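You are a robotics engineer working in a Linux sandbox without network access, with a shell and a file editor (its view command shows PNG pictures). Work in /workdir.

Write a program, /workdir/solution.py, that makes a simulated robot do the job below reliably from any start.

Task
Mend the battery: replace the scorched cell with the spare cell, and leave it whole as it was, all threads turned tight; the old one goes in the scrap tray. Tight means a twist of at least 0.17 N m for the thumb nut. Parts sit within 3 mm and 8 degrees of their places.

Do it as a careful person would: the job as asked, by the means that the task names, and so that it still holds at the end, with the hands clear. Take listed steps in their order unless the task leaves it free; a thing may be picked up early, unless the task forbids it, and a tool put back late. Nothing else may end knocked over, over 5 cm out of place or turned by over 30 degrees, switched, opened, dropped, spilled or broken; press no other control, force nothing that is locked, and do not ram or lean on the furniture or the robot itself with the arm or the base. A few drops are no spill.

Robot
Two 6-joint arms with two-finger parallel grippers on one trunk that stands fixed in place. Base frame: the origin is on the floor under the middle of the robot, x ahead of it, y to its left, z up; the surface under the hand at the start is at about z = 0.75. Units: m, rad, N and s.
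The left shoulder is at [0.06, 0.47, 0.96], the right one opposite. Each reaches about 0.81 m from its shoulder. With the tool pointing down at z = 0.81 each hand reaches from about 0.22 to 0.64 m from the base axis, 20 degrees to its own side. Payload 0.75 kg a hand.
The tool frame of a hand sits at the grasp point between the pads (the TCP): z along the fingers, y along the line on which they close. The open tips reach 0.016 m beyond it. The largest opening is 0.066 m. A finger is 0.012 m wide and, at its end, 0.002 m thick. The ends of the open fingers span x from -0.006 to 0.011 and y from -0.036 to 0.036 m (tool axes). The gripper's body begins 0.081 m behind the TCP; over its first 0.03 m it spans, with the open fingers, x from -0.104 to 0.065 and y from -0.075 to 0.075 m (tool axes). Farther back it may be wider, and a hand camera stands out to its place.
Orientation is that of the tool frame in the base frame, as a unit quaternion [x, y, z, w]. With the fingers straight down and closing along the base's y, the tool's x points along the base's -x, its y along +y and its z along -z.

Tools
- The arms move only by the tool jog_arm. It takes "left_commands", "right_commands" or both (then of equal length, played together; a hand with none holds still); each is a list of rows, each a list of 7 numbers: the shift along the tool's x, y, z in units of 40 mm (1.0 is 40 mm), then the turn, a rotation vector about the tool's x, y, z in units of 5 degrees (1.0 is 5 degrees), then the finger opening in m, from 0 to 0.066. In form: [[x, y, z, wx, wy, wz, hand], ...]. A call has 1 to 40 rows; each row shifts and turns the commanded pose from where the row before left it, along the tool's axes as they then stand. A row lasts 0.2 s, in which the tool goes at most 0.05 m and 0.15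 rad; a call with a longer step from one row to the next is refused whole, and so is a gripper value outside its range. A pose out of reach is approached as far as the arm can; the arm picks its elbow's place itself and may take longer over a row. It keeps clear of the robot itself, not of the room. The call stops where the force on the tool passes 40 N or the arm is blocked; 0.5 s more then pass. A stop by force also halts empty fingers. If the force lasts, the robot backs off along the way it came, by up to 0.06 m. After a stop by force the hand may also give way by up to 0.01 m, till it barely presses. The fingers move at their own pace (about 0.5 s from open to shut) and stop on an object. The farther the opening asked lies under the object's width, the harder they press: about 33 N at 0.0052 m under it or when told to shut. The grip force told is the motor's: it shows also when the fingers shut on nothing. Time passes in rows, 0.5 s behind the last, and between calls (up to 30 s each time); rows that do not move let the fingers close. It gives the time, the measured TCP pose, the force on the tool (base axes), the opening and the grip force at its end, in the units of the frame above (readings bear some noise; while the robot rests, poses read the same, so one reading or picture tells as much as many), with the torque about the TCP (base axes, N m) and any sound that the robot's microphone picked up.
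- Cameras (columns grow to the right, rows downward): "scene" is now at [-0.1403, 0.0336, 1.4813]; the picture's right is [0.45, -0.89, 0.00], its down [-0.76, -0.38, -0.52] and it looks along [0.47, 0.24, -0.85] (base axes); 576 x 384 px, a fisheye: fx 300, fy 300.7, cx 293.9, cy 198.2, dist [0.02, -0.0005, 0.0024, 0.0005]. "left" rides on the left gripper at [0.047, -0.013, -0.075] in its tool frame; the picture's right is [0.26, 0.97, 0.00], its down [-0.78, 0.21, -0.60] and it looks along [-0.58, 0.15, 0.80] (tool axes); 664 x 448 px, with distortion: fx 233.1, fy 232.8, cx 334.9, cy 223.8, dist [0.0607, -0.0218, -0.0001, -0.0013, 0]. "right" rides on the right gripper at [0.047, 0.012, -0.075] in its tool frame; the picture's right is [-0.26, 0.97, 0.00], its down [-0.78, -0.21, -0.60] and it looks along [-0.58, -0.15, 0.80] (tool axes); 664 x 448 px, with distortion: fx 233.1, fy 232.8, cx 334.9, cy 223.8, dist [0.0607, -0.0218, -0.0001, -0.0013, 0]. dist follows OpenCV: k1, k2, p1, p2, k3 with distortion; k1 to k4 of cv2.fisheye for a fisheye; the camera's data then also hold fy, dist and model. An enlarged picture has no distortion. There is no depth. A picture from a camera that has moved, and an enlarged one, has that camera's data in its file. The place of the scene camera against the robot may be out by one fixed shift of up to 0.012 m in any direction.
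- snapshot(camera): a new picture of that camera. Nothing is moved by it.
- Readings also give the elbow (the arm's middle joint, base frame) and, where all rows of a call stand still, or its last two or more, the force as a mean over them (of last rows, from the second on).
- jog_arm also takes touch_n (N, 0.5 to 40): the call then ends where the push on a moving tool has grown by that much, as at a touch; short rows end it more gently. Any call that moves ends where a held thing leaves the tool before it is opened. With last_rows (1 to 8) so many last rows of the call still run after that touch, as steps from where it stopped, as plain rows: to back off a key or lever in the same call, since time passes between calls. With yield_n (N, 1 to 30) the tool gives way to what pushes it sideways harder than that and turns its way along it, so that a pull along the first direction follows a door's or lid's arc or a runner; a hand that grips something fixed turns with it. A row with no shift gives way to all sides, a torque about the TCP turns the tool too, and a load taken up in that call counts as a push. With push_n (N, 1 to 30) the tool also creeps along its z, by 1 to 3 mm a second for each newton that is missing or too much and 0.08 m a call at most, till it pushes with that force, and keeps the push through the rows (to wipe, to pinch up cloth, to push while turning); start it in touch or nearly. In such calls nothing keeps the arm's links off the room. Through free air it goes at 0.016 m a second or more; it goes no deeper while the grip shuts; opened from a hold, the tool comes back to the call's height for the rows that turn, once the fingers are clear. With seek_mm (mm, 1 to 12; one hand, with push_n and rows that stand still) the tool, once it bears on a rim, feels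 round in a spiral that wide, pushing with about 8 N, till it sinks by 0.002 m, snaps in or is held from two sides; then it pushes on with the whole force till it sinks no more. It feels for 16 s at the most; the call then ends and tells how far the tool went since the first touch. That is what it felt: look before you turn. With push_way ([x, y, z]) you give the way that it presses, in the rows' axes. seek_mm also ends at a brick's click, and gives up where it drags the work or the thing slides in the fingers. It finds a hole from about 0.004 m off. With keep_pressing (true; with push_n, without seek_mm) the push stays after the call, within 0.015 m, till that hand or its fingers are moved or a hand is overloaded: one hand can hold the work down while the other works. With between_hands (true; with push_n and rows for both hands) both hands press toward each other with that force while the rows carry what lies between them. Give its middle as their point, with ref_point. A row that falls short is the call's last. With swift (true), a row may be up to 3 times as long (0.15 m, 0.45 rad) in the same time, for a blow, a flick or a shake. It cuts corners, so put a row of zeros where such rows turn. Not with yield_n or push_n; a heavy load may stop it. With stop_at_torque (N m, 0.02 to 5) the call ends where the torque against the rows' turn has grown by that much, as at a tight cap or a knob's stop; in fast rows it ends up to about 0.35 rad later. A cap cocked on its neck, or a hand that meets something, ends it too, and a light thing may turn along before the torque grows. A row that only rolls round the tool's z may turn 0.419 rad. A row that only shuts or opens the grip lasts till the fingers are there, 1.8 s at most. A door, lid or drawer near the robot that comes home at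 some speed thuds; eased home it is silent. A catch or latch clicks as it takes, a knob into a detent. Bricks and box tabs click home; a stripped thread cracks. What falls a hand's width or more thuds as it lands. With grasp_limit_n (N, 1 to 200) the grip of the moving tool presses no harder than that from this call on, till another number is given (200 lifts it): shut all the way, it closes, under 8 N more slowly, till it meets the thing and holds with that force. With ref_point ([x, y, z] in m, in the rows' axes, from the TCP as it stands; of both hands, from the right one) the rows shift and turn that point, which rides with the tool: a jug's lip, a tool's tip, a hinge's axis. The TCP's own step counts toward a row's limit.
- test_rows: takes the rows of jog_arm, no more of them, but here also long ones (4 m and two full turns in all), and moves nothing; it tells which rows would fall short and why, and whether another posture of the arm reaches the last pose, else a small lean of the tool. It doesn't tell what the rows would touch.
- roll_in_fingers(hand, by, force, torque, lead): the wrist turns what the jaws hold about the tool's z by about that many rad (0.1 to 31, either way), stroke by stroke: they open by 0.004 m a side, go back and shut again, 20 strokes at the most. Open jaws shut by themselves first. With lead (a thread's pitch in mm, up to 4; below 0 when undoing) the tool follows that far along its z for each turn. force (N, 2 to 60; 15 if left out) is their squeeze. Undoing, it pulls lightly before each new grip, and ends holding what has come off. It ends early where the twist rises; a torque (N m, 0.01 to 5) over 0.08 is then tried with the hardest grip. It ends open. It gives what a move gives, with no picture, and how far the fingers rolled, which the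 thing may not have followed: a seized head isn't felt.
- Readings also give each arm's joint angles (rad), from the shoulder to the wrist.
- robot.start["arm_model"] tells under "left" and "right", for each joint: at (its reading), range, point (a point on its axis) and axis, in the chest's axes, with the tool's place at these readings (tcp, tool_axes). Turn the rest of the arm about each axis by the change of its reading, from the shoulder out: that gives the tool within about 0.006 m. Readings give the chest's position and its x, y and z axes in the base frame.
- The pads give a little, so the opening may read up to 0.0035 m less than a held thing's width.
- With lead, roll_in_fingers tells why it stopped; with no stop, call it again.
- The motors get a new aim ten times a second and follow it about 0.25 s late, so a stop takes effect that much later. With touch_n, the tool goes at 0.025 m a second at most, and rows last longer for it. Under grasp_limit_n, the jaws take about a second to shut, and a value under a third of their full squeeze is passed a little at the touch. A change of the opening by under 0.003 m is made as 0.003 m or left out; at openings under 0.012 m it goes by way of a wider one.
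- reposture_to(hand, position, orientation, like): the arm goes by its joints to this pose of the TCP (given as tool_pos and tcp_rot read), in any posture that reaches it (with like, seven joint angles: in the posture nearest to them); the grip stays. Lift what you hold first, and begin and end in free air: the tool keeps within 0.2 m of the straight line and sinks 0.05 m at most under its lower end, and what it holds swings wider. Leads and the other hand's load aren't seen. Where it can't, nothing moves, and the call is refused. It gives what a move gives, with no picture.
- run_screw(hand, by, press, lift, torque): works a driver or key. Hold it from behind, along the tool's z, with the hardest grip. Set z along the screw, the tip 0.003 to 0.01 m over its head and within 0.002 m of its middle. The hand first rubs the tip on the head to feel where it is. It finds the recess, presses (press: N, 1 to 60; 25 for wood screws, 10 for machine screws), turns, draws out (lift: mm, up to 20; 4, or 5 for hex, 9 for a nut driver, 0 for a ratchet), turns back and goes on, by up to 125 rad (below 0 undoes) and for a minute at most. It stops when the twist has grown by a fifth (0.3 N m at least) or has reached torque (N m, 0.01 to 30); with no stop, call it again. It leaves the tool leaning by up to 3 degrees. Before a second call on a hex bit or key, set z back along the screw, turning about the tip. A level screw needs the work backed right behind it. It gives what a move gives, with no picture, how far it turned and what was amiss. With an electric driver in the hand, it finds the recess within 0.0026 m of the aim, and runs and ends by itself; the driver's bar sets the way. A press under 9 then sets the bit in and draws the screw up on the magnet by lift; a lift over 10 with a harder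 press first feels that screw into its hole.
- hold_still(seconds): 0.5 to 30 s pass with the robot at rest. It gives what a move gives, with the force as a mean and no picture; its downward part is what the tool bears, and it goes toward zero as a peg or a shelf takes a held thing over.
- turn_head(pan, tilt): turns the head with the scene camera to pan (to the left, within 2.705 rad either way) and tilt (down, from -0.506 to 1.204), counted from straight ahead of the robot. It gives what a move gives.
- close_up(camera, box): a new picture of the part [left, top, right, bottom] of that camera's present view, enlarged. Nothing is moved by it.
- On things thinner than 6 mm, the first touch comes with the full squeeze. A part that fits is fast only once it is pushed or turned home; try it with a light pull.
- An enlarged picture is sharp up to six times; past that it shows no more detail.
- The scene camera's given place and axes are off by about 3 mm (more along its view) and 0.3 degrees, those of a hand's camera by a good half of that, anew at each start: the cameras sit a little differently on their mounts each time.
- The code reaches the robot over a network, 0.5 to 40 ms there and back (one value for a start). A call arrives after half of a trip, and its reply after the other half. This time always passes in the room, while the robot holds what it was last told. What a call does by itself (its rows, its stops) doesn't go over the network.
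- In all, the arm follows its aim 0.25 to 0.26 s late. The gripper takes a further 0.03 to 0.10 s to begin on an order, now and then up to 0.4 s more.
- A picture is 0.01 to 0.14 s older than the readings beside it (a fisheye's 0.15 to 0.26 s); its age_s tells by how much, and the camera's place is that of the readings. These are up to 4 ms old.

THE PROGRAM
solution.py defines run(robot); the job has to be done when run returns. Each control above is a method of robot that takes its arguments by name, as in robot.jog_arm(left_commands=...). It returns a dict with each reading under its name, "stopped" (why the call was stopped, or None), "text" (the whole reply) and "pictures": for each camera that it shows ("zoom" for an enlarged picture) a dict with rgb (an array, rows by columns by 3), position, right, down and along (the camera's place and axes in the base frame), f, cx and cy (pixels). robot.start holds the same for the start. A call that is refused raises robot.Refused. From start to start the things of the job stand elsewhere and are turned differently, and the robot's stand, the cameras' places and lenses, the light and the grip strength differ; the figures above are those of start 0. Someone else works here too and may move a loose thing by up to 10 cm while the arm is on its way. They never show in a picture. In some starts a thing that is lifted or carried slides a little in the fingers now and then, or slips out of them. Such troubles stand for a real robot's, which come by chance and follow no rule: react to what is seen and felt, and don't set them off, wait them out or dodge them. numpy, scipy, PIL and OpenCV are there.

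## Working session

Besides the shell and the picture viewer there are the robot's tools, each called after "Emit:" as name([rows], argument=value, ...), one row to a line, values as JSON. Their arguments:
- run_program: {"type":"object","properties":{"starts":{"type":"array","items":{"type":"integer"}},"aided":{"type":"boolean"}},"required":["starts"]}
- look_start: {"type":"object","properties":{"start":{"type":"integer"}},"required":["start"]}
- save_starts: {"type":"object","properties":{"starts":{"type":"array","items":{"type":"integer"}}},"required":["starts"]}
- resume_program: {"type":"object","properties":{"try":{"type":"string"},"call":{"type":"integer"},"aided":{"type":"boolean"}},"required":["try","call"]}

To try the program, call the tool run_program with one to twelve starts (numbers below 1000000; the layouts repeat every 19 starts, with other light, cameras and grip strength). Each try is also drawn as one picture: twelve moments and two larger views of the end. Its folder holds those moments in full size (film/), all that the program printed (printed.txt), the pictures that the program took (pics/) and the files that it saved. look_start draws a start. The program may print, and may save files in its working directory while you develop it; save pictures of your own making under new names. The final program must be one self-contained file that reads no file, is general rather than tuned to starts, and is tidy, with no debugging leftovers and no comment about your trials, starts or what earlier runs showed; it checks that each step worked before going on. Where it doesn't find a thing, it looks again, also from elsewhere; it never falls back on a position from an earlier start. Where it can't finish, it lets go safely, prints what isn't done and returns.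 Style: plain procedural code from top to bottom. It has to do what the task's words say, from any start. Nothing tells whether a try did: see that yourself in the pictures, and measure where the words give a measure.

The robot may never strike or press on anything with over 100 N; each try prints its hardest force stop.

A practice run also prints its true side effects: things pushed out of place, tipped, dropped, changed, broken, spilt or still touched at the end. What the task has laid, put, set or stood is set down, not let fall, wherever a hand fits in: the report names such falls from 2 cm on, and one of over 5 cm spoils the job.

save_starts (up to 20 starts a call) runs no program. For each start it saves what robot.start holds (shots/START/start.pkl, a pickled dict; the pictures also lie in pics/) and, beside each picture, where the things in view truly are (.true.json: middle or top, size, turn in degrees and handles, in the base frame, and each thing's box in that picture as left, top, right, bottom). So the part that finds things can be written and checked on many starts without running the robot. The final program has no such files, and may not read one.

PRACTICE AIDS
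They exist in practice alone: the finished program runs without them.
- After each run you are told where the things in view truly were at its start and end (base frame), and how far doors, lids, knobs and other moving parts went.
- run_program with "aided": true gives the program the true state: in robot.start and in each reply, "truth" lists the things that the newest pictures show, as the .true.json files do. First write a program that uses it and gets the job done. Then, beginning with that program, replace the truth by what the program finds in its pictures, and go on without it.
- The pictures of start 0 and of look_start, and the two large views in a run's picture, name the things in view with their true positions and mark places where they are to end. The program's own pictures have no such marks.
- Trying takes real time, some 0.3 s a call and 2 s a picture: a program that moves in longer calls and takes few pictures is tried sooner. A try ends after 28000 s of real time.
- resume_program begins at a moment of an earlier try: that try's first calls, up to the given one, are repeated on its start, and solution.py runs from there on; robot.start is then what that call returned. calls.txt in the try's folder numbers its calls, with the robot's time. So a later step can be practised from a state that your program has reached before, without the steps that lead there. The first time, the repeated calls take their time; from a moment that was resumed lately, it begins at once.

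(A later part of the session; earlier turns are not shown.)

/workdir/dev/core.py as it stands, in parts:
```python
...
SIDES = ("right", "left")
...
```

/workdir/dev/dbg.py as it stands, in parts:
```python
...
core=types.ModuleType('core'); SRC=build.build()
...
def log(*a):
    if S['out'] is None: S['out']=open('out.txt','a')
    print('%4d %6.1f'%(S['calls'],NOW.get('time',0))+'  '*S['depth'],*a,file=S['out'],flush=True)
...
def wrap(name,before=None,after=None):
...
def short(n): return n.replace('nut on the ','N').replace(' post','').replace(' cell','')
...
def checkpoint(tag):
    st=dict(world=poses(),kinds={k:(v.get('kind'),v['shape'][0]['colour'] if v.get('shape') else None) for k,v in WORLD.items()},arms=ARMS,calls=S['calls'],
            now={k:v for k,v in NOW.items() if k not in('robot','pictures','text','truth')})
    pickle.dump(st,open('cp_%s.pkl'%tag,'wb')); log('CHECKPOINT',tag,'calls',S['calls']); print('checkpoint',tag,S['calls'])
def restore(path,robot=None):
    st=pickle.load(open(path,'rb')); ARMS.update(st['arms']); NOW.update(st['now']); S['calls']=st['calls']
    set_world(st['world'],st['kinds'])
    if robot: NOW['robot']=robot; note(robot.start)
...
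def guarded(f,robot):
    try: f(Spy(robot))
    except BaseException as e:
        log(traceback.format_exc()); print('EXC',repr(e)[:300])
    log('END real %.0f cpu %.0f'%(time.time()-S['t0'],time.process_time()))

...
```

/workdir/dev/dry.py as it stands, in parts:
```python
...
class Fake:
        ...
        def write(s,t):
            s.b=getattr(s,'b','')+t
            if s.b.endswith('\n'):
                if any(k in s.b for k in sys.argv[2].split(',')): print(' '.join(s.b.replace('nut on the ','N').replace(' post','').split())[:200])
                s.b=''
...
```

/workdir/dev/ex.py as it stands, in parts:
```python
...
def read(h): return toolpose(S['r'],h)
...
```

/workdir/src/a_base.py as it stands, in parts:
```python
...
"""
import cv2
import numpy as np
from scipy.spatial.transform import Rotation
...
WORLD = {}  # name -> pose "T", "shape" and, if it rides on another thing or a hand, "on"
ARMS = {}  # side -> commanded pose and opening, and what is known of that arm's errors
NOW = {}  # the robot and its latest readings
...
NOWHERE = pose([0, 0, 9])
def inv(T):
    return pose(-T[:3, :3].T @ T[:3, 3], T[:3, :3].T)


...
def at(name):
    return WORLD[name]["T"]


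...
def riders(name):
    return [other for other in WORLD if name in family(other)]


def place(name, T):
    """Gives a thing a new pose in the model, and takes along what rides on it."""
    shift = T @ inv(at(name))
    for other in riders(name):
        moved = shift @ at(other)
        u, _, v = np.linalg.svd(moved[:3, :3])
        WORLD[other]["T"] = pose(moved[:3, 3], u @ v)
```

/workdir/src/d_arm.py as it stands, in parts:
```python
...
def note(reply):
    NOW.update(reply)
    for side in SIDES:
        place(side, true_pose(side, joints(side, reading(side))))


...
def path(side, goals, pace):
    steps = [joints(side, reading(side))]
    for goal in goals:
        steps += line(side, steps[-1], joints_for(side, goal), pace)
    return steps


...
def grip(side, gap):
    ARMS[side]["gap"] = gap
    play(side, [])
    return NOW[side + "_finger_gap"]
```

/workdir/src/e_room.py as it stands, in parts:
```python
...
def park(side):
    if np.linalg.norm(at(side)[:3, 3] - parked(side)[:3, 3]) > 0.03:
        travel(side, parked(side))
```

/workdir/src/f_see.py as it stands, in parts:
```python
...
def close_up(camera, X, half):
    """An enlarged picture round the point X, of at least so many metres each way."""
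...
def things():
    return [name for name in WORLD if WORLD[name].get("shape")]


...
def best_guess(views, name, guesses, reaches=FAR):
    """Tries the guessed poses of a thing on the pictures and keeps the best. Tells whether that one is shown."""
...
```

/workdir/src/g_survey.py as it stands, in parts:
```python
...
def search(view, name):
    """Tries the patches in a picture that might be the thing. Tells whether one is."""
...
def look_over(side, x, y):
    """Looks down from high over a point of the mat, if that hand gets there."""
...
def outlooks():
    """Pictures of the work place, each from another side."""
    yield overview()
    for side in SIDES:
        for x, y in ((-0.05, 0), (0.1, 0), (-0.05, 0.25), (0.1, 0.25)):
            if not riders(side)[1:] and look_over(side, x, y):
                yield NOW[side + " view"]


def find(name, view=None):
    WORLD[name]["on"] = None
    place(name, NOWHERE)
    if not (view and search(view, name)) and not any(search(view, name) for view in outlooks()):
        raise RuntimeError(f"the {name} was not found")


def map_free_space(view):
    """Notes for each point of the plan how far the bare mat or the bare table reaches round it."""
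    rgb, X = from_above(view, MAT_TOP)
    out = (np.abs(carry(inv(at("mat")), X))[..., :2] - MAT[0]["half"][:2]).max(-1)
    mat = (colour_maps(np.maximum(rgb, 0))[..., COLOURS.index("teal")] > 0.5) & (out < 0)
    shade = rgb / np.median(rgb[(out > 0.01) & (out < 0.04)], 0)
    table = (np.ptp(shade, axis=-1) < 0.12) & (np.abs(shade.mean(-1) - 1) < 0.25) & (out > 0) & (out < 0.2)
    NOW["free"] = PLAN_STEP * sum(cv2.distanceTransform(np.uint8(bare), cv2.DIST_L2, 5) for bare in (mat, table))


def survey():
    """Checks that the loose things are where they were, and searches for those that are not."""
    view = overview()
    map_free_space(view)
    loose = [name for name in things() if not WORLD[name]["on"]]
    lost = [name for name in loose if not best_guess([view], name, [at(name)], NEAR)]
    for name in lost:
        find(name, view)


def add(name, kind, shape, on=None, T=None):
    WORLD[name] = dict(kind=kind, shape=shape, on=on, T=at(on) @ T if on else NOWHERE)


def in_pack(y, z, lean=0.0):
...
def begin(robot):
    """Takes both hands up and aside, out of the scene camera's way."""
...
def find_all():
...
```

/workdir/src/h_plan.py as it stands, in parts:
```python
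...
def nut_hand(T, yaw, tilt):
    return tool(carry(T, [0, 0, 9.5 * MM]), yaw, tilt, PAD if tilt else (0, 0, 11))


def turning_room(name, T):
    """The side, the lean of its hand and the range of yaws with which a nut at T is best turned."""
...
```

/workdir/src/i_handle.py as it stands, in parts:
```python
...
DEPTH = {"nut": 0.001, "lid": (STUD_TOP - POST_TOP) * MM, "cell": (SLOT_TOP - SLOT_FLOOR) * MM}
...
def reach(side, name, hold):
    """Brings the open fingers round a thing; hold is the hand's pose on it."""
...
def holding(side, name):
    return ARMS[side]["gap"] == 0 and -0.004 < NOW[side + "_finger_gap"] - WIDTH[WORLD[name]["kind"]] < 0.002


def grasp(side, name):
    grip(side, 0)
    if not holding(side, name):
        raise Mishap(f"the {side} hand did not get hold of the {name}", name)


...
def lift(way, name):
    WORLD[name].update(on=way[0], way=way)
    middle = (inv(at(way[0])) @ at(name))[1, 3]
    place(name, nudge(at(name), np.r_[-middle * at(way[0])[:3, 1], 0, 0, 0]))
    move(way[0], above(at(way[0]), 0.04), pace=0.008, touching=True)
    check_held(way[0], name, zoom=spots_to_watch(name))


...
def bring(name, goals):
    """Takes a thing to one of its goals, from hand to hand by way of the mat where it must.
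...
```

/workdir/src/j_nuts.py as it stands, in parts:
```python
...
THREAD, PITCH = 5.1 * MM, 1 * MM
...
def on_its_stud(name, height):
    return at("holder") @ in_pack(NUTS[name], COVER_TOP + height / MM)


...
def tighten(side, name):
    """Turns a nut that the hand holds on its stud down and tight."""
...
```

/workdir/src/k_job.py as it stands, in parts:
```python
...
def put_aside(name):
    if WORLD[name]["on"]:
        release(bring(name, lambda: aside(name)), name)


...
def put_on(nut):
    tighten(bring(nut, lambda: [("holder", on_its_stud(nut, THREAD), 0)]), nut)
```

```bash
cd /workdir && cat src/h_plan.py src/i_handle.py src/j_nuts.py src/k_job.py
```

```text
# ---------------------------------------------------------------- planning how to move a thing

# Width of each kind of thing where it is held, and the opening with which the fingers go round it.
WIDTH = {"nut": 0.0245, "lid": 0.0254, "cell": 0.018}
OPENING = {"nut": 0.04, "lid": 0.042, "cell": 0.033}
PAD = (2.5, 0, 12)
NUT_TILTS = np.array([0, -15, -20, -25, -30, -35]) * DEG


def nut_hand(T, yaw, tilt):
    return tool(carry(T, [0, 0, 9.5 * MM]), yaw, tilt, PAD if tilt else (0, 0, 11))


def turning_room(name, T):
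    """The side, the lean of its hand and the range of yaws with which a nut at T is best turned."""
    options = []
    for side in SIDES:
        yaws = heading(T[:3, 3] - SHOULDER[side]) + np.arange(-162, 163, 6) * DEG
        for tilt in NUT_TILTS:
            free = [crowding(side, nut_hand(T, yaw, tilt), OPENING["nut"], [name]) < np.inf for yaw in yaws]
            steps = np.diff(np.r_[0, free, 0])
            for first, end in zip(np.flatnonzero(steps > 0), np.flatnonzero(steps < 0)):
                options.append((yaws[end - 1] - yaws[first] + 2 * tilt, side, tilt, yaws[first], yaws[end - 1]))
    if not options or max(options)[0] < -20 * DEG:
        raise RuntimeError(f"no hand has room to turn the {name}")
    return max(options)[1:]


def hands(name, T, in_the_pack):
    """The poses of a hand that holds a thing at T, each with a label for how the thing then sits in it."""
    kind, axis = WORLD[name]["kind"], T[:3, 2]
    if kind == "nut":
        return [(tilt, nut_hand(T, yaw, tilt)) for tilt in NUT_TILTS for yaw in YAWS]
    if kind == "lid":
        return [((yaw, tilt), T @ tool(A([0, 0, 17.5 * MM]), yaw * DEG, tilt * DEG, PAD))
                for yaw in (0, 180) for tilt in (-30, -20, -10, 0, 10, 20)]
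    found = []
    for tilt in np.arange(-30 if in_the_pack else -80, 31, 10) * DEG:
        for yaw in YAWS if abs(axis[2]) > 0.7 else heading(axis) + A([0, np.pi]):
            x, _, z = axis @ tool(T[:3, 3], yaw, tilt)[:3, :3]
            point = T[:3, 3] - np.clip(8 * z, -1, 1) * 0.016 * axis
            found.append((round(np.arctan2(x, z) / (10 * DEG)) % 36, tool(point, yaw, tilt, PAD)))
    return found


def ways(name, T, in_the_pack, wanted=None):
    """For each side and hold of a thing at T, the easiest pose of the hand that has room, and its cost."""
    if in_the_pack and WORLD[name]["kind"] == "nut":
        side, tilt, _, high = turning_room(name, T)
        return {(side, tilt): (0, nut_hand(T, high, tilt))} if wanted is None or (side, tilt) in wanted else {}
    options = [(strain(side, H), (side, hold), H) for hold, H in hands(name, T, in_the_pack) for side in SIDES
               if wanted is None or (side, hold) in wanted]
    found = {}
    for cost, way, H in sorted(options, key=lambda option: option[0]):
        best = found.get(way, [np.inf])[0]
        if cost + 0.4 < best:
            cost += crowding(way[0], H, OPENING[WORLD[name]["kind"]], riders(name))
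            if cost < best:
                found[way] = (cost, H)
    return found


def spots(name, rest):
    """Free places for a thing that rests as rest(point) says: the roomiest in each 3 cm square, and their costs."""
    X, size, block = outline(name), 60, 15
    R = rest(np.zeros(2))[:3, :3]
    foot = WORLD[name]["shape"][0]["points"] @ R.T
    kernel = np.zeros((2 * size + 1,) * 2, np.uint8)
    cv2.fillConvexPoly(kernel, cv2.convexHull(np.int32(np.round(foot[:, 1::-1] / PLAN_STEP) + size)), 1)
    clear = cv2.erode(NOW["free"], kernel)
    found = []
    for i in range(0, clear.shape[0], block):
        for j in range(0, clear.shape[1], block):
            part = clear[i:i + block, j:j + block]
            T = rest(PLAN[i:i + block, j:j + block].reshape(-1, 2)[part.argmax()])
            if part.max() > 0.006:
                gap = min(part.max(), room(carry(above(T, 0.03), X), riders(name)),
                          distance(carry(T, X), riders(name) + ["mat"]).min())
                far = np.linalg.norm(T[:2, 3] - at(name)[:2, 3])
                if gap > 0.005:
                    found.append(("mat", T, 0.015 / gap + 4 * far + (surface(T[:3, 3]) < MAT_TOP - MM)))
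    return sorted(found, key=lambda spot: spot[2])[:80]


def aside(name):
    """Places to put a thing down for a while."""
    if WORLD[name]["kind"] == "cell":
        return spots(name, standing) + spots(name, lambda p: standing(p, np.pi))
    return spots(name, lambda p: resting(p, heading(at(name)[:3, 0])))


def plan(name, goals):
    """The next leg on the easiest route to one of the goals (each what it rests on, a pose and a cost).

    Gives the side and hold, the hand's pose on the thing, what that is to rest on, its pose seen from there,
    and whether that is a goal."""
    on = WORLD[name]["on"]
    here = {WORLD[name]["way"]: (0, at(on))} if on in SIDES else ways(name, at(name), on == "holder")
    legs = [(here[way][0] + cost + extra, way, H, base, T, True)
            for base, T, extra in goals for way, (cost, H) in ways(name, T, base == "holder", here).items()]
    if not legs:
        onward = {}
        for base, T, extra in goals:
            for way, (cost, _) in ways(name, T, base == "holder").items():
                onward[way] = min(onward.get(way, np.inf), cost + extra)
        for base, T, extra in aside(name):
            there = ways(name, T, False, {*here, *onward})
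            remaining = min((there[way][0] + onward[way] for way in there if way in onward), default=np.inf)
            legs += [(here[way][0] + there[way][0] + extra + remaining, way, there[way][1], base, T, False)
                     for way in there if way in here and remaining < np.inf]
    if not legs:
        raise RuntimeError(f"no hand has a way to move the {name}")
    _, way, H, base, T, last = min(legs, key=lambda leg: leg[0])
    hold = inv(at(name)) @ here[way][1]
    if WORLD[name]["kind"] != "lid":
        T = T @ pose(R=about_z(heading((inv(T) @ H @ inv(hold))[:3, 0])))
    return way, hold, base, inv(at(base)) @ T, last


# ---------------------------------------------------------------- taking and setting down

# How deep each kind of thing goes into its seat in the pack.
DEPTH = {"nut": 0.001, "lid": (STUD_TOP - POST_TOP) * MM, "cell": (SLOT_TOP - SLOT_FLOOR) * MM}


def check(side, name, reaches=NEAR, zoom=(), free=None):
    """Measures a thing and the hand anew by the hand's camera, and makes sure that the thing is there."""
    tally = look(side, {name: free or spread(name)}, zoom, reaches)
    if not shown(np.sum([tally[other] for other in riders(name)], 0)):
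        raise Mishap(f"the {name} is not where it was thought to be", name)
    return tally


def check_all(side, name, reaches):
    """Checks a thing, and that none of the loose things in view has been moved."""
    tally = check(side, name, reaches)
    for other in things():
        found, sought = np.sum([tally[rider] for rider in riders(other)], 0)
        if not WORLD[other]["on"] and sought > 40 and found < 0.3 * sought:
            raise Mishap(f"the {other} has been moved", other)


def spots_to_watch(name):
    """The points of a thing that are worth an enlarged picture."""
    if WORLD[name]["kind"] == "lid":
        return carry(at(name), A([[0, y, 10] for y in POSTS]) * MM)
    return [at(name)[:3, 3]]


def reach(side, name, hold):
    """Brings the open fingers round a thing; hold is the hand's pose on it."""
    park(OTHER[side])
    ARMS[side]["gap"] = OPEN
    travel(side, above(at(name) @ hold, 0.04))
    check_all(side, name, FAR)
    ARMS[side]["gap"] = OPENING[WORLD[name]["kind"]]
    for _ in range(3):
        move(side, above(at(name) @ hold, 0.035))
        check(side, name)
        if np.linalg.norm(between(at(side), at(name) @ hold)[:2]) < 0.003:
            break
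    move(side, above(at(name) @ hold, 0.03), at(name) @ hold, pace=0.008)
    check(side, name, CLOSE, [at(name)[:3, 3]])
    settle(side, at(name) @ hold)
    rest(side)


def holding(side, name):
    return ARMS[side]["gap"] == 0 and -0.004 < NOW[side + "_finger_gap"] - WIDTH[WORLD[name]["kind"]] < 0.002


def grasp(side, name):
    grip(side, 0)
    if not holding(side, name):
        raise Mishap(f"the {side} hand did not get hold of the {name}", name)


def check_held(side, name, reaches=NEAR, zoom=()):
    if not holding(side, name):
        raise Mishap(f"the {name} slipped out", name)
    check(side, name, reaches, zoom)


def lift(way, name):
    WORLD[name].update(on=way[0], way=way)
    middle = (inv(at(way[0])) @ at(name))[1, 3]
    place(name, nudge(at(name), np.r_[-middle * at(way[0])[:3, 1], 0, 0, 0]))
    move(way[0], above(at(way[0]), 0.04), pace=0.008, touching=True)
    check_held(way[0], name, zoom=spots_to_watch(name))


def feel_in(side):
    """Feels round for the hole on whose rim the held thing stands."""
    play(side, [np.zeros(6)], push_n=8, seek_mm=4, push_way=list(-UP @ at(side)[:3, :3]))


def set_down(side, name, base, seat):
    """Lowers a held thing till it rests; seat is its pose there, seen from the base."""
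    def hand(height):
        return above(at(base) @ seat, height) @ inv(at(name)) @ at(side)

    def beside():
        return np.linalg.norm((at(name) - at(base) @ seat)[:2, 3])

    def height():
        return (at(name) - at(base) @ seat)[2, 3]

    kind = WORLD[name]["kind"]
    depth = DEPTH[kind] if base == "holder" else 0
    travel(side, hand(depth + 0.02))
    check_held(side, name)
    check_all(side, name, NEAR)
    for _ in range(5):
        for _ in range(3):
            settle(side, hand(depth + 0.004), across=0.8 if depth else 3)
            check_held(side, name, CLOSE, spots_to_watch(name))
            if beside() < (1 if depth else 4) * MM:
                break
        for level in [*np.arange(depth - 0.006, 0.003, -0.01), -0.002]:
            move(side, hand(level), pace=0.004, touching=True)
            if height() > level + 0.0045:
                if kind == "cell" and depth:
                    feel_in(side)
                if height() > level + 0.0045:
                    break
        rest(side, 0.002)
        check_held(side, name, CLOSE, spots_to_watch(name))
        if height() < 0.002 and beside() < (1.3 if kind == "nut" and depth else 6) * MM:
            return
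        move(side, above(at(side), depth + 0.004 - height()), pace=0.008, touching=True)
    raise Mishap(f"the {name} does not go down into its place", name)


def release(side, name):
    """Lets go of a thing and makes sure that it stays."""
    seat = inv(at("holder")) @ at(name)
    grip(side, OPENING[WORLD[name]["kind"]])
    move(side, above(at(side), 0.04), pace=0.01)
    check(side, name, zoom=[at(name)[:3, 3]])
    if WORLD[name]["on"]:
        risen = (at(name) - at("holder") @ seat)[2, 3]
        place(name, at("holder") @ seat)
        if risen > 2.5 * MM:
            raise Mishap(f"the {name} is not down in its place", name)


def bring(name, goals):
    """Takes a thing to one of its goals, from hand to hand by way of the mat where it must.

    It rests there in the end, and the hand that still holds it is given."""
    for _ in range(5):
        way, hold, base, seat, last = plan(name, goals())
        side = way[0]
        if WORLD[name]["on"] != side:
            reach(side, name, hold)
            grasp(side, name)
            lift(way, name)
        set_down(side, name, base, seat)
        WORLD[name]["on"] = base if base == "holder" else None
        place(name, at(base) @ seat)
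        if last:
            return side
        release(side, name)
    raise Mishap(f"the {name} did not get to its place", name)


# ---------------------------------------------------------------- turning the nuts

THREAD, PITCH = 5.1 * MM, 1 * MM
TIGHT = 0.32  # N m as the wrist reads it: the 0.17 asked for, the wrist's own friction, and a margin
ON_THE_STUD = [3, 3, 3, 2, 2, 0.01]


def sweep(side, name, tilt, first, last, step=0.41, **options):
    """Takes the hand round the nut from one yaw to another. Tells whether it got there."""
    if not tilt:
        return roll(side, last - first, step, **options)
    yaws = np.linspace(first, last, int(abs(last - first) / min(step, 0.12)) + 2)[1:]
    holds = ARMS[side]["gap"] == 0
    # Going round in a cone tends to walk the pack away, so the hand leans back to where the nut belongs.
    back = (NOW["home"] @ inv(at("holder")) @ at(name) - at(name))[:2, 3]
    T = nudge(at(name), np.r_[holds * np.clip(0.15 * back, -1.5 * MM, 1.5 * MM), 0, 0, 0, 0])
    return move(side, *[nut_hand(T, yaw, tilt) for yaw in yaws], touching=holds, **options)


def on_its_stud(name, height):
    return at("holder") @ in_pack(NUTS[name], COVER_TOP + height / MM)


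def off_its_seat(name):
    """How far a nut is beside its stud's axis, and how high over the cover."""
    x, y, z = carry(inv(on_its_stud(name, 0)), at(name)[:3, 3])
    return np.hypot(x, y), z


def take_anew(side, name, tilt, first, last):
    """Lets go of the nut, goes back round it and grips it again."""
    grip(side, OPENING["nut"])
    sweep(side, name, tilt, first, last)
    check(side, name, CLOSE, [at(name)[:3, 3]])
    place(name, on_its_stud(name, off_its_seat(name)[1]))
    T = nut_hand(at(name), last, tilt)
    if tilt or np.abs(between(at(side), T)[:3]).max() > 1.5 * MM:
        settle(side, T, across=1)
        rest(side)
    grasp(side, name)


def comes_off(side, name):
    """Draws lightly at the held nut. Tells whether it leaves the stud."""
    start, was = at(side), at(name)
    move(side, above(start, 0.006), pace=0.004, touching=True)
    place(name, at(side) @ inv(start) @ was)
    check(side, name, NEAR, [at(name)[:3, 3]], ON_THE_STUD)
    if off_its_seat(name)[1] > THREAD + 2.5 * MM:
        return True
    move(side, start, touching=True)
    place(name, was)
    return False


def unscrew(name):
    """Turns a nut off its thread and lifts it."""
    side, tilt, low, high = turning_room(name, at(name))
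    rise = (high - low) / (2 * np.pi) * PITCH
    reach(side, name, inv(at(name)) @ nut_hand(at(name), low, tilt))
    grasp(side, name)
    for risen in np.arange(off_its_seat(name)[1] + rise, 2 * THREAD, rise):
        sweep(side, name, tilt, low, high)
        place(name, on_its_stud(name, min(off_its_seat(name)[1] + rise, THREAD)))
        if tilt or risen > THREAD - PITCH:
            check(side, name, NEAR, [at(name)[:3, 3]], ON_THE_STUD)
            if (risen > THREAD + 0.4 * PITCH or off_its_seat(name)[0] > 1.5 * MM) and comes_off(side, name):
                return lift((side, tilt), name)
            place(name, on_its_stud(name, min(off_its_seat(name)[1], THREAD)))
        take_anew(side, name, tilt, high, low)
    raise Mishap(f"the {name} does not come off", name)


def twist(side, tilt):
    """The torque with which the hand tightens."""
    return -(NOW[side + "_wrist_torque"] @ reading(side)[:3, 2]) / np.cos(tilt)


def yaw_of(side, near):
    """The hand's yaw, within half a turn of near."""
    return near + heading(about_z(-near) @ np.cross(at(side)[:3, 1], UP))


def tighten(side, name):
    """Turns a nut that the hand holds on its stud down and tight."""
    _, tilt, low, high = turning_room(name, at(name))
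    yaw = yaw_of(side, (low + high) / 2)
    for _ in range(int(2 * THREAD / PITCH * 2 * np.pi / (high - low))):
        height, fall = off_its_seat(name)[1], (yaw - low) / (2 * np.pi) * PITCH
        step = 0.41 if height - fall > 1.2 * PITCH else 0.14
        free = sweep(side, name, tilt, yaw, low, step, stop_at_torque=0.13)
        yaw = low if free else yaw_of(side, (low + high) / 2)
        place(name, on_its_stud(name, max(height - fall, 0)))
        while not free and yaw > low and twist(side, tilt) < TIGHT:
            sweep(side, name, tilt, yaw, yaw - 5 * DEG)
            yaw -= 5 * DEG
        if twist(side, tilt) > TIGHT:
            break
        if height > THREAD - 0.5 * PITCH:
            check(side, name, NEAR, [at(name)[:3, 3]], ON_THE_STUD)
            if off_its_seat(name)[0] > 1.5 * MM:
                lift((side, tilt), name)
                raise Mishap(f"the {name} did not take the thread", name)
            place(name, on_its_stud(name, off_its_seat(name)[1]))
        take_anew(side, name, tilt, yaw, high)
        yaw = high
    tight = twist(side, tilt) > TIGHT
    place(name, on_its_stud(name, 0))
    release(side, name)
    if not tight:
        raise Mishap(f"the {name} did not get tight", name)


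# ---------------------------------------------------------------- the job

def put_aside(name):
    if WORLD[name]["on"]:
        release(bring(name, lambda: aside(name)), name)


def keep_room_for_the_lid():
    seat = plan("board", aside("board"))[3]
    WORLD["room for the lid"] = dict(T=at("mat") @ seat, solid=[prism("any", 25, 105, 0, 10)])


def take_off(nut):
    if WORLD[nut]["on"] == "holder":
        unscrew(nut)
    put_aside(nut)


def take_off_the_lid():
    WORLD.pop("room for the lid", None)
    put_aside("board")


def greenness(view, name):
    """How green the side of a cell in the pack is that faces the camera."""
    middle = at(name)[:3, 3]
    facing = heading(camera_pose(view)[:3, 3] - middle)
    X = [middle + about_z(facing + a) @ [CELL_RADIUS * MM, 0, z * MM] for a in (-0.5, 0, 0.5) for z in range(4, 22, 2)]
    rgb = cv2.remap(view["rgb"], np.float32([project(view, A(X))]), None, cv2.INTER_LINEAR)[0]
    return np.median((rgb[:, 1] - rgb[:, 0]) / (rgb.sum(1) + 30))


def find_scorched():
    """Names the cell that is not green like the others."""
    for view in outlooks():
        view = close_up(view["node"], at("holder")[:3, 3] + 0.05 * UP, 0.11)
        (least, name), (next_least, _) = sorted((greenness(view, name), name) for name in CELLS)[:2]
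        if next_least > 0.08 and least < 0.3 * next_least:
            WORLD["scorched cell"] = dict(WORLD.pop(name), shape=cell_shape(scorched=True))
            NOW["slot"] = CELLS.index(name)
            return
    raise RuntimeError("no cell looks scorched")


def in_the_tray():
    return [("tray", lying(carry(at("tray"), [x, 0, 0]), heading(at("tray")[:3, 0]) + way * DEG), 10 * abs(x))
            for x in (-0.015, 0, 0.015) for way in (-25, 0, 25, 155, 180, 205)]


def scrap_the_old_cell():
    name = "scorched cell"
    if WORLD[name]["on"] or surface(at(name)[:3, 3]) != surface(at("tray")[:3, 3]) or abs(at(name)[2, 2]) > 0.5:
        release(bring(name, in_the_tray), name)


def put_in_the_spare():
    name = "spare cell"
    release(bring(name, lambda: [("holder", at("holder") @ in_slot(NOW["slot"]), 0)]), name)


def put_on_the_lid():
    release(bring("board", lambda: [("holder", at("holder") @ in_pack(0, POST_TOP), 0)]), "board")


def put_on(nut):
    tighten(bring(nut, lambda: [("holder", on_its_stud(nut, THREAD), 0)]), nut)
```

```bash
cd /workdir && cat dev/dbg.py dev/dry.py dev/sol_job.py dev/build.py dev/lg.sh dev/ov.py dev/refit.py dev/rel.py
```

```text
"""Development wrapper: logging, overlays, truth comparison, checkpoints."""
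import os, sys, pickle, time, traceback
import numpy as np, cv2
sys.path.insert(0,'/workdir/dev')
import build, types
core=types.ModuleType('core'); SRC=build.build()
open('core_used.py','w').write(SRC) if 'runs' in os.getcwd() else None
exec(compile(SRC,'core_used.py','exec'),core.__dict__)
globals().update({k:v for k,v in core.__dict__.items() if not k.startswith('__')})
np.set_printoptions(precision=1,suppress=True,linewidth=220)
U=np.repeat([MM,DEG],3)
S=dict(calls=0,pic=0,depth=0,truth={},out=None,t0=time.time())
def log(*a):
    if S['out'] is None: S['out']=open('out.txt','a')
    print('%4d %6.1f'%(S['calls'],NOW.get('time',0))+'  '*S['depth'],*a,file=S['out'],flush=True)
class Spy:
    def __init__(s,r): s.r=r; s.start=r.start; s.Refused=r.Refused
    def __getattr__(s,n):
        f=getattr(s.r,n)
        def g(**k):
            r=f(**k); S['calls']+=1
            for t in r.get('truth') or []: S['truth'][t['name']+('' if t['name'] not in('thumb nut','lithium cell') else str(round(t['centre'][1],2)))]=t
            if r.get('truth'): S['last_truth']=r['truth']
            if 'seek_mm' in k: log('SEEK',r['text'][:420].replace('\n',' / '))
            if r.get('stopped'): log('STOPPED',n,r['stopped'])
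            snd=[l for l in r['text'].split('\n') if 'sound' in l.lower() or 'heard' in l.lower()]
            if snd: log('SOUND',snd)
            return r
        return g
def overlay(view,scale=1):
    im=cv2.resize(np.clip(view['rgb'],0,255).astype(np.uint8),None,fx=scale,fy=scale,interpolation=cv2.INTER_CUBIC)
    if 'lines' not in view: return im
    l=view['lines']; u=l['u']+(l['miss']*l['grain'])[:,None]*l['n']
    for p,f,m in zip(u,l['found'],l['miss']):
        c=(0,255,0) if f and abs(m)<1.2 else (255,160,0) if f else (255,0,255)
        cv2.circle(im,tuple(np.round(((p+0.5)*scale-0.5)*16).astype(int).tolist()),12,c,-1,cv2.LINE_AA,4)
    return im
def poses(): return {k:dict({j:x for j,x in v.items() if j not in('shape','T')},T=v['T'].copy(),on=v.get('on'),kind=v.get('kind'),col=v['shape'][0]['colour'] if v.get('shape') else None) for k,v in WORLD.items()}
def keep(views,tag=''):
    os.makedirs('ov',exist_ok=True); n=S['pic']; S['pic']+=1
    for i,v in enumerate(views):
        cv2.imwrite('ov/%03d_%d.jpg'%(n,i),overlay(v)[...,::-1],[cv2.IMWRITE_JPEG_QUALITY,88])
    vs=[dict({k:x for k,x in v.items() if k not in('lines','free')},rgb=cv2.imencode('.png',np.clip(v['rgb']+0.5,0,255).astype(np.uint8))[1]) for v in views]
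    pickle.dump(dict(views=vs,world=poses(),before=S.get('before'),tag=tag,now={k:v for k,v in NOW.items() if k.startswith(('left_','right_'))},truth=S.get('last_truth')),open('ov/%03d.pkl'%n,'wb'))
    return n
def wrap(name,before=None,after=None):
    f=getattr(core,name)
    def g(*a,**k):
        ctx=before(*a,**k) if before else None
        S['depth']+=1
        try: r=f(*a,**k)
        finally: S['depth']-=1
        if after: after(r,ctx,*a,**k)
        return r
    setattr(core,name,g); globals()[name]=g
def desc(T):
    z=T[:3,2]; return '(%.1f %.1f %.1f | z-axis az %.0f pol %.1f, x az %.1f)'%(*(T[:3,3]/MM),heading(z)/DEG,np.arccos(np.clip(z[2],-1,1))/DEG,heading(T[:3,0])/DEG)
def hdesc(side,T):
    return '(%.1f %.1f %.1f yaw %.0f lean %.0f q %s)'%(*(T[:3,3]/MM),heading(np.cross(T[:3,1],UP))/DEG,np.arcsin(np.clip(T[2,0],-1,1))/DEG,np.round(joints_for(side,T)/DEG).astype(int))
def short(n): return n.replace('nut on the ','N').replace(' post','').replace(' cell','')
def fit_after(r,ctx,views,*a,**k): S['views']=views
wrap('fit',None,fit_after)
def look_before(side,*a,**k):
    S['before']=poses(); return S['before']
def rel(W,n): return inv(W[W[n]['on']]['T'])@W[n]['T'] if W[n]['on'] else W[n]['T']
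def look_after(r,ctx,side,free=None,*a,**k):
    n=keep(S['views'],side); W=poses()
    D={m:between(rel(ctx,m),rel(W,m))/U for m in things()}
    ch=' '.join('%s%s'%(short(m),np.round(d,1)) for m,d in D.items() if np.abs(d).max()>0.5)
    log('look#%d'%n,side,'d',np.round(between(ctx[side]['T'],at(side))/U,1),ch,'|',' '.join('%s %d/%d'%(short(m),*c) for m,c in r.items() if c[1]>3))
wrap('look',look_before,look_after)
def bg_after(r,ctx,views,name,*a,**k):
    c=core.fit(views,riders(name),{name:[1e-3]*6},(3,)) if r else {}
    log('guess#%d'%keep(views,name),name,r,desc(at(name)),' '.join('%s %d/%d'%(short(m),*x) for m,x in c.items()))
wrap('best_guess',None,bg_after)
def state(side):
    return 'F %s Tz %.2f gap %.1f'%(A(NOW[side+'_contact_force']),A(NOW[side+'_wrist_torque'])@reading(side)[:3,2],NOW[side+'_finger_gap']/MM)
wrap('move',None,lambda r,c,side,*g,**k: log('move',side,len(g),'miss',between(g[-1],at(side))/U,state(side),k or ''))
wrap('travel',lambda side,g:log('travel',side,hdesc(side,g)))
wrap('grip',None,lambda r,c,side,gap: log('grip',side,gap,state(side)))
wrap('plan',lambda *a:time.process_time(),lambda r,c,name,goals: log('PLAN',name,len(goals),r[0][0],'from',hdesc(r[0][0],at(name)@r[1]),'to',r[2],hdesc(r[0][0],at(r[2])@r[3]@r[1]),r[4],'cpu %.1f'%(time.process_time()-c)))
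def checkpoint(tag):
    st=dict(world=poses(),kinds={k:(v.get('kind'),v['shape'][0]['colour'] if v.get('shape') else None) for k,v in WORLD.items()},arms=ARMS,calls=S['calls'],
            now={k:v for k,v in NOW.items() if k not in('robot','pictures','text','truth')})
    pickle.dump(st,open('cp_%s.pkl'%tag,'wb')); log('CHECKPOINT',tag,'calls',S['calls']); print('checkpoint',tag,S['calls'])
def restore(path,robot=None):
    st=pickle.load(open(path,'rb')); ARMS.update(st['arms']); NOW.update(st['now']); S['calls']=st['calls']
    set_world(st['world'],st['kinds'])
    if robot: NOW['robot']=robot; note(robot.start)
def set_world(W,kinds=None):
    WORLD.clear()
    for k,v in W.items():
        WORLD[k]=dict(v); kind,col=kinds[k] if kinds else (v['kind'],v['col']) if 'kind' in v else ({'board':'lid'}.get(k,'nut' if 'nut' in k else 'cell' if 'cell' in k else k if k in('mat','holder','cover','tray') else None),'green')
        if kind: WORLD[k].update(kind=kind,shape=core.cell_shape(col=='black') if kind=='cell' else getattr(core,{'lid':'BOARD'}.get(kind,kind.upper())))
        if k=='surroundings': WORLD[k]['solid']=core.SURROUNDINGS
def load_views(path):
    d=pickle.load(open(path,'rb'))
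    for v in d['views']:
        v['rgb']=cv2.imdecode(v['rgb'],1).astype(np.float32)
        if v['node']!='scene': v['free']=beside_fingers(v,d['now'][v['node']+'_finger_gap'])
    return d
def guarded(f,robot):
    try: f(Spy(robot))
    except BaseException as e:
        log(traceback.format_exc()); print('EXC',repr(e)[:300])
    log('END real %.0f cpu %.0f'%(time.time()-S['t0'],time.process_time()))

def residuals(views,acc):
    """mean outward miss in mm per owner, piece, edge class"""
    first={}; n=0
    for name in things(): first[name]=n; n+=len(WORLD[name]['shape'])
    for v in views:
        l=v['lines']; eye=camera_pose(v)[:3,3]
        for i in np.flatnonzero(l['found']):
            name=l['owner'][i]; k=l['own'][i]-first[name]; pc=WORLD[name]['shape'][k]; p=l['local'][i]; R=at(name)[:3,:3]
            X=carry(at(name),p); sc=np.linalg.norm(project(v,X+1e-4*l['across'][i])-project(v,X))/1e-4
            ac=l['across'][i]@R; d=p-pc['middle']; sg=np.sign(ac@d)
            m=-sg*l['miss'][i]*l['grain'][i]/sc/MM
            cls='s' if abs((l['along'][i]@R)[2])>0.5 else 't' if d[2]>0 else 'b'
            if pc['r']<pc['half'][:2].max()-1e-6 and cls!='s': j=np.argmax(np.abs(d[:2])-pc['half'][:2]); cls+='xy'[j]+('+' if d[j]>0 else '-')
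            acc.setdefault((WORLD[name]['kind'],k,cls,COLOURS[l['before'][i] if sg>0 else l['after'][i]]+'/'+COLOURS[l['after'][i] if sg>0 else l['before'][i]]),[]).append((m,sg*ac[2],sc*MM))
def show_residuals(acc,kinds=None,least=8):
    for k in sorted(acc):
        a=A(acc[k])
        if len(a)>=least and (not kinds or k[0] in kinds): print(*k,'n',len(a),'out %.2f iqr %.2f zshare %.2f px/mm %.1f'%(np.median(a[:,0]),np.subtract(*np.percentile(a[:,0],[75,25])),a[:,1].mean(),a[:,2].mean()))
wrap('sweep',None,lambda r,c,side,name,tilt,a,b,*x,**k: log('sweep %.0f %.0f -> %.0f'%(tilt/DEG,a/DEG,b/DEG),'miss',between(core.nut_hand(at(name),b,tilt),at(side))/U,state(side),'h %.1f'%(core.off_its_seat(name)[1]/MM),'pack',desc(at('holder')),k or ''))
wrap('turning_room',None,lambda r,c,name,T: log('ROOM',name,r[0],A(r[1:])/DEG))
for _n in ('reach','lift','set_down','release','unscrew','tighten','comes_off','feel_in'): wrap(_n,lambda *a,_n=_n,**k: log(_n.upper(),*[x for x in a if isinstance(x,str)]))
# dry run of the job's logic from a 'found' checkpoint: ideal arms, no pictures
import sys; sys.path.insert(0,'/workdir/dev')
from dbg import *
import dbg
class Fake:
    def __init__(s):
        s.T={h:reading(h) for h in SIDES}; s.gap={h:OPEN for h in SIDES}; s.t=0; s.turn={}
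    def reply(s,stopped=None,tq=0):
        r=dict(stopped=stopped,time=s.t,text='')
        for h in SIDES:
            r.update({h+'_tool_pos':s.T[h][:3,3].copy(),h+'_tcp_rot':Rotation.from_matrix(s.T[h][:3,:3]).as_quat(),h+'_finger_gap':s.gap[h],h+'_contact_force':np.zeros(3),h+'_wrist_torque':-tq*s.T[h][:3,2]})
        return r
    def near(s,h): return min((n for n in things() if WORLD[n]['kind'] in WIDTH),key=lambda n:np.linalg.norm(at(n)[:3,3]-at(h)[:3,3]))
    def jog_arm(s,left_commands=None,right_commands=None,stop_at_torque=None,**k):
        h='left' if left_commands else 'right'; tq=0; s.t+=0.5
        for r in left_commands or right_commands:
            r=A(r); assert np.linalg.norm(r[:3])*0.04<0.0501 and (np.linalg.norm(r[3:6])*5*DEG<0.1501 or abs(r[3])+abs(r[4])==0),r
            T0=s.T[h]; s.T[h]=T0@pose(r[:3]*0.04,turn(r[3:6]*5*DEG)); s.t+=0.2
            n=s.near(h); s.gap[h]=r[6] or WIDTH[WORLD[n]['kind']]-0.001
            if r[6]==0 and n in NUTS and WORLD[n]['on']=='holder':
                s.turn[n]=min(s.turn.get(n,0)+between(T0,s.T[h])[5],5.1*2*np.pi); tq=max(0,-s.turn[n]/DEG*0.011)
                if stop_at_torque and tq>stop_at_torque: return s.reply('torque',tq)
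        return s.reply(None,tq)
def dry(path,job,quiet=True):
    restore(path); dbg.keep=lambda *a:0
    for h in SIDES:
        ARMS[h].update(aim=reading(h),error=np.zeros(6),bias=np.zeros(6),offsets=np.zeros(6),seen={})
    fake=Fake(); NOW['robot']=Spy.__new__(Spy); NOW['robot'].r=fake; core.lag=lambda *a:0; core.note(fake.reply())
    core.look=lambda side,*a,**k:{n:(100,100) for n in things()}
    def ov():
        for side in SIDES: core.park(side)
    core.overview=ov; core.survey=ov; NOW.setdefault('home',at('holder'))
    def fs(): ov(); WORLD['scorched cell']=dict(WORLD.pop(CELLS[2]),shape=core.cell_shape(True)); NOW['slot']=2
    core.find_scorched=fs
    job(); return fake.t
if __name__=='__main__':
    class F:
        def write(s,t):
            s.b=getattr(s,'b','')+t
            if s.b.endswith('\n'):
                if any(k in s.b for k in sys.argv[2].split(',')): print(' '.join(s.b.replace('nut on the ','N').replace(' post','').split())[:200])
                s.b=''
        def flush(s): pass
    dbg.S['out']=F()
    def job():
        core.keep_room_for_the_lid()
        for n in NUTS: core.take_off(n)
        core.take_off_the_lid()
        core.find_scorched(); core.scrap_the_old_cell(); core.put_in_the_spare()
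        core.put_on_the_lid()
        for n in reversed(NUTS): core.put_on(n)
    print('time',dry(sys.argv[1],job),'calls',S['calls'],'cpu',time.process_time())
import sys; sys.path.insert(0,'/workdir/dev')
from dbg import *
import dbg
def job(robot):
    core.begin(robot); core.find_all(); checkpoint('found')
    core.keep_room_for_the_lid()
    for k,name in enumerate(NUTS):
        core.take_off(name); checkpoint('nut%d'%k)
    core.take_off_the_lid(); checkpoint('open')
    v=core.overview(); keep([v,core.close_up('scene',at('holder')[:3,3]+0.04*UP,0.12)])
    for side in SIDES:
        for y in (0.04,-0.04):
            T=min((tool(carry(at('holder'),[-0.02,y,0.13]),yaw,tilt) for yaw in YAWS for tilt in (0,-20*DEG)),key=lambda T:core.strain(side,T))
            if core.fits(side,T,OPEN):
                ARMS[side]['gap']=OPEN
                core.park(OTHER[side]); core.travel(side,T); core.look(side,None,[carry(at('holder'),[0,y/2,0.07]),carry(at('holder'),[0,2.2*y,0.08])])
    core.put_on_the_lid(); checkpoint('closed')
    for k,name in enumerate(reversed(NUTS)):
        core.put_on(name); checkpoint('tight%d'%k)
def run(robot): guarded(job,robot)
import glob
def build():
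    return ''.join(open(f).read() for f in sorted(glob.glob('/workdir/src/*.py'))).rstrip()+'\n'
if __name__=='__main__':
    open('/workdir/dev/core.py','w').write(build())
#!/bin/bash
# lg.sh run [width]
sed -e 's/nut on the /N/g; s/ post//g; s/  */ /g; s/^ //; s/\[ /[/g; s/ \]/]/g; s/| z-axis az [-0-9]* pol/pol/g' /workdir/runs/$1/out.txt | cut -c1-${2:-250}
import sys,glob,cv2; sys.path.insert(0,'/workdir/dev'); import lib
# usage: ov.py run cols w n[_i] ...
run,cols,w=sys.argv[1],int(sys.argv[2]),int(sys.argv[3]); F=[]
for a in sys.argv[4:]:
    r=run
    if ':' in a: r,a=a.split(':')
    n,_,i=a.partition('_'); F+=sorted(glob.glob('/workdir/runs/%s/ov/%03d_%s.jpg'%(r,int(n),i or '*')))
lib.montage([cv2.imread(f)[...,::-1] for f in F],cols,'/workdir/pics/m.png',size=(w,int(w*448/664)),labels=[f.split('/')[-3][4:]+' '+f.split('/')[-1][:-4] for f in F])
# refit.py run n ... : redo the fit of saved looks, print tallies, write overlay montage
import sys; sys.path.insert(0,'/workdir/dev')
from dbg import *
import dbg, lib
dbg.S['out']=sys.stdout
def refit(run,n,free=None,reaches=(6,3,3)):
    d=load_views('/workdir/runs/%s/ov/%03d.pkl'%(run,n)); set_world(d['world']); side=d['tag']
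    fr={side:HAND_SPREAD} if side in SIDES else {side:ON_A_SURFACE}
    for m in things():
        if WORLD[m]['on'] in SIDES: fr[m]=IN_HAND
    fr.update(free or {})
    t=core.fit(d['views'],things(),fr,reaches)
    return d,t
if __name__=='__main__':
    run=sys.argv[1]; ims=[]; L=[]
    for a in sys.argv[2:]:
        r=run
        if ':' in a: r,a=a.split(':')
        d,t=refit(r,int(a)); print(r,a,' '.join('%s %d/%d'%(short(m),*c) for m,c in t.items() if c[1]>3))
        for v in d['views']: ims.append(overlay(v)); L.append(r[4:]+' '+a)
    lib.montage(ims,3,'/workdir/pics/m.png',size=(600,405),labels=L)
# rel.py run name n0 n1 : pose of a thing relative to the holder / hand at each look
import sys,glob; sys.path.insert(0,'/workdir/dev')
from dbg import *
run,key=sys.argv[1:3]
for n in range(int(sys.argv[3]),int(sys.argv[4])+1):
    try: d=pickle.load(open('/workdir/runs/%s/ov/%03d.pkl'%(run,n),'rb'))
    except: continue
    W=d['world']; name=[m for m in W if short(m)==key][0]; side=d['tag']
    if side not in SIDES: continue
    r=inv(W['holder']['T'])@W[name]['T']; h=inv(W[side]['T'])@W[name]['T']
    print(n,W[name]['on'],'in pack',r[:3,3]/MM,'axis',r[:2,2]/DEG,'yaw %.1f'%(heading(r[:3,0])/DEG),'| in hand',h[:3,3]/MM,h[:2,2]/DEG,'F',A(d['now'][side+'_contact_force']),'pack',W['holder']['T'][:2,3]/MM,'%.1f'%(heading(W['holder']['T'][:3,0])/DEG))
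```

```bash
cd /workdir && python - <<'EOF'
import re
p='src/k_job.py'; s=open(p).read()
s=s[:s.index('def put_on(nut):')]+'''def put_on(nut):
    if WORLD[nut]["on"] == "holder":
        side, tilt, _, high = turning_room(nut, at(nut))
        reach(side, nut, inv(at(nut)) @ nut_hand(at(nut), high, tilt))
        grasp(side, nut)
    else:
        side = bring(nut, lambda: [("holder", on_its_stud(nut, THREAD), 0)])
    tighten(side, nut)


def take_hands_clear():
    for side in SIDES:
        for name in load(side):
            put_aside(name)
        park(side)


STEPS = [("find a place for the lid", keep_room_for_the_lid, [])]
STEPS += [(f"take off the {nut}", take_off, [nut]) for nut in NUTS]
STEPS += [("take off the lid", take_off_the_lid, []), ("find the scorched cell", find_scorched, []),
          ("lay the scorched cell in the tray", scrap_the_old_cell, []), ("put in the spare cell", put_in_the_spare, []),
          ("put the lid on", put_on_the_lid, [])]
STEPS += [(f"put on and tighten the {nut}", put_on, [nut]) for nut in reversed(NUTS)]


def recover():
    """Opens the hands that carry nothing, and looks where the things are now."""
    for side in SIDES:
        for name in load(side):
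            if not holding(side, name):
                lose(name)
        if ARMS[side]["gap"] == 0 and not load(side):
            grip(side, min(NOW[side + "_finger_gap"] + 0.015, OPEN))
    survey()


def persist(step, arguments):
    """Does a step, and after a mishap takes it up again from where the things are then."""
    for attempt in range(6):
        try:
            if attempt:
                recover()
            return step(*arguments)
        except Mishap as mishap:
            print(f"Trouble: {mishap}.")
    raise RuntimeError("it went wrong too often")


def run(robot):
    to_do = list(STEPS)
    begin(robot)
    try:
        find_all()
        while to_do:
            persist(*to_do[0][1:])
            to_do.pop(0)
    except (RuntimeError, Mishap, robot.Refused) as reason:
        print(f"Gave up, as {reason}. Not done: {'; '.join(step[0] for step in to_do)}.")
    try:
        persist(take_hands_clear, [])
    except (RuntimeError, robot.Refused) as reason:
        print(f"The hands are not clear, as {reason}.")
'''
open(p,'w').write(s)

p='src/a_base.py'; s=open(p).read()
s=s.replace('''def place(name, T):''','''def load(side):
    return [name for name in WORLD if WORLD[name].get("on") == side]


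def place(name, T):''')
open(p,'w').write(s)

# Mishap carries only its message
for p in ('src/i_handle.py','src/j_nuts.py'):
    s=open(p).read()
    s=re.sub(r'(raise Mishap\(f"[^"]*"), (name|other)\)',r'\1)',s)
    open(p,'w').write(s)

p='src/g_survey.py'; s=open(p).read()
s=s.replace('''            if not riders(side)[1:] and look_over(side, x, y):''','''            if not load(side) and look_over(side, x, y):''')
a=s.index('def find(name'); b=s.index('def map_free_space')
s=s[:a]+'''def lose(name):
    WORLD[name]["on"] = None
    place(name, NOWHERE)


def in_its_seat(view, name):
    """Whether a thing that has a seat in the pack is there."""
    seat = WORLD[name].get("seat")
    if seat is None:
        return False
    WORLD[name]["on"] = "holder"
    T = at("holder") @ seat
    if not best_guess([close_up(view["node"], T[:3, 3], 0.07)], name, [T], NEAR):
        lose(name)
    return bool(WORLD[name]["on"])


def find(name, first_view):
    lose(name)
    if not any(search(view, name) or in_its_seat(view, name) for view in chain([first_view], outlooks())):
        raise RuntimeError(f"the {name} was not found")


'''+s[b:]
s=s.replace('''    map_free_space(view)
    loose = [name for name in things() if not WORLD[name]["on"]]
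    lost = [name for name in loose if not best_guess([view], name, [at(name)], NEAR)]
    for name in lost:
        find(name, view)
''','''    loose = [name for name in things() if not WORLD[name]["on"]]
    lost = [name for name in loose if at(name)[2, 3] > 2 or not best_guess(
        [close_up("scene", at(name)[:3, 3], 0.07) if WORLD[name]["kind"] in ("nut", "cell") else view],
        name, [at(name)], NEAR)]
    for name in lost:
        find(name, view)
    if "holder" in lost:
        NOW["home"] = at("holder")
    map_free_space(view)
''')
open(p,'w').write(s)
p='src/a_base.py'; s=open(p).read()
s=s.replace('import cv2\n','from itertools import chain\n\nimport cv2\n')
open(p,'w').write(s)

p='src/i_handle.py'; s=open(p).read()
s=s.replace('''def lift(way, name):
''','''def lift(way, name):
    if WORLD[name]["on"] == "holder":
        WORLD[name]["seat"] = inv(at("holder")) @ at(name)
''')
s=s.replace('''    depth = DEPTH[kind] if base == "holder" else 0
''','''    depth = DEPTH[kind] if base == "holder" else 0
    WORLD[name]["seat"] = seat if depth else None
''')
open(p,'w').write(s)
EOF
grep -n "Mishap(" src/*.py | cut -c1-150; ls runs/016_start14 runs/016_start1; tail -3 runs/016_start14/calls.txt | cut -c1-200
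```

```text
src/a_base.py:22:class Mishap(Exception):
src/e_room.py:93:                raise Mishap(f"the {side} arm was stopped on its way: {NOW['stopped']}")
src/i_handle.py:11:        raise Mishap(f"the {name} is not where it was thought to be")
src/i_handle.py:21:            raise Mishap(f"the {other} has been moved")
src/i_handle.py:56:        raise Mishap(f"the {side} hand did not get hold of the {name}")
src/i_handle.py:61:        raise Mishap(f"the {name} slipped out")
src/i_handle.py:115:    raise Mishap(f"the {name} does not go down into its place")
src/i_handle.py:128:            raise Mishap(f"the {name} is not down in its place")
src/i_handle.py:148:    raise Mishap(f"the {name} did not get to its place")
src/j_nuts.py:71:    raise Mishap(f"the {name} does not come off")
src/j_nuts.py:103:                raise Mishap(f"the {name} did not take the thread")
src/j_nuts.py:111:        raise Mishap(f"the {name} did not get tight")
runs/016_start1:
calls.txt
core_used.py
cp_closed.pkl
cp_found.pkl
cp_nut0.pkl
cp_nut1.pkl
cp_open.pkl
film
film.png
out.txt
ov
pics
printed.txt
solution.py

runs/016_start14:
calls.txt
core_used.py
cp_closed.pkl
cp_found.pkl
cp_nut0.pkl
cp_nut1.pkl
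cp_open.pkl
cp_tight0.pkl
cp_tight1.pkl
film
film.png
out.txt
ov
pics
printed.txt
solution.py
445 508.1 s jog_arm
446 508.1 s snapshot
447 508.3 s close_up
```

```bash
cd /workdir && cat >> dev/dbg.py <<'EOF'
def _persist(f):
    def g(step,args):
        log('STEP',step.__name__,*args); r=f(step,args); checkpoint(step.__name__+''.join('_'+short(a) for a in args)); return r
    return g
core.persist=_persist(core.persist)
core.print=lambda *a:(log('PRINT',*a),print(*a))
wrap('recover',lambda:log('RECOVER'))
def resume(robot,path,first):
    restore(path,None); NOW['robot']=robot
    for h in SIDES: ARMS[h].setdefault('offsets',np.zeros(6)); ARMS[h].setdefault('seen',{})
    NOW.setdefault('home',at('holder')); note(robot.start)
    core.begin=lambda r:None; core.find_all=lambda:None
    core.STEPS[:]=core.STEPS[first:]
EOF
cat > solution.py <<'EOF'
import sys; sys.path.insert(0,'/workdir/dev')
from dbg import *
def job(robot):
    resume(robot,'/workdir/runs/016_start14/cp_open.pkl',4)
    core.STEPS[:]=core.STEPS[:3]
    core.run(robot)
def run(robot): guarded(job,robot)
EOF
python - <<'EOF'
import pickle
st=pickle.load(open('/workdir/runs/016_start14/cp_open.pkl','rb')); print(st['calls'],{k:list(v) for k,v in st['arms'].items()},[k for k in st['now'] if not k.startswith(('left_','right_'))], list(st['world']))
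EOF
python dev/build.py; python -c "
import sys; sys.path.insert(0,'dev'); import dbg"
```

```text
204 {'right': ['aim', 'gap', 'mount', 'seen', 'offsets', 'error', 'bias'], 'left': ['aim', 'gap', 'mount', 'seen', 'offsets', 'error', 'bias']} ['stopped', 'time', 'chest position', 'chest axes', 'head pan, tilt', 'arm_model', "right joints allow a turn about the tool's z of", "left joints allow a turn about the tool's z of", 'scene balance', 'scene view', 'free', 'left balance', 'left view', 'right balance', 'right view'] ['right', 'left', 'mat', 'scene', 'surroundings', 'holder', 'first cell', 'second cell', 'third cell', 'fourth cell', 'board', 'cover', 'nut on the red post', 'nut on the black post', 'tray', 'spare cell']
```

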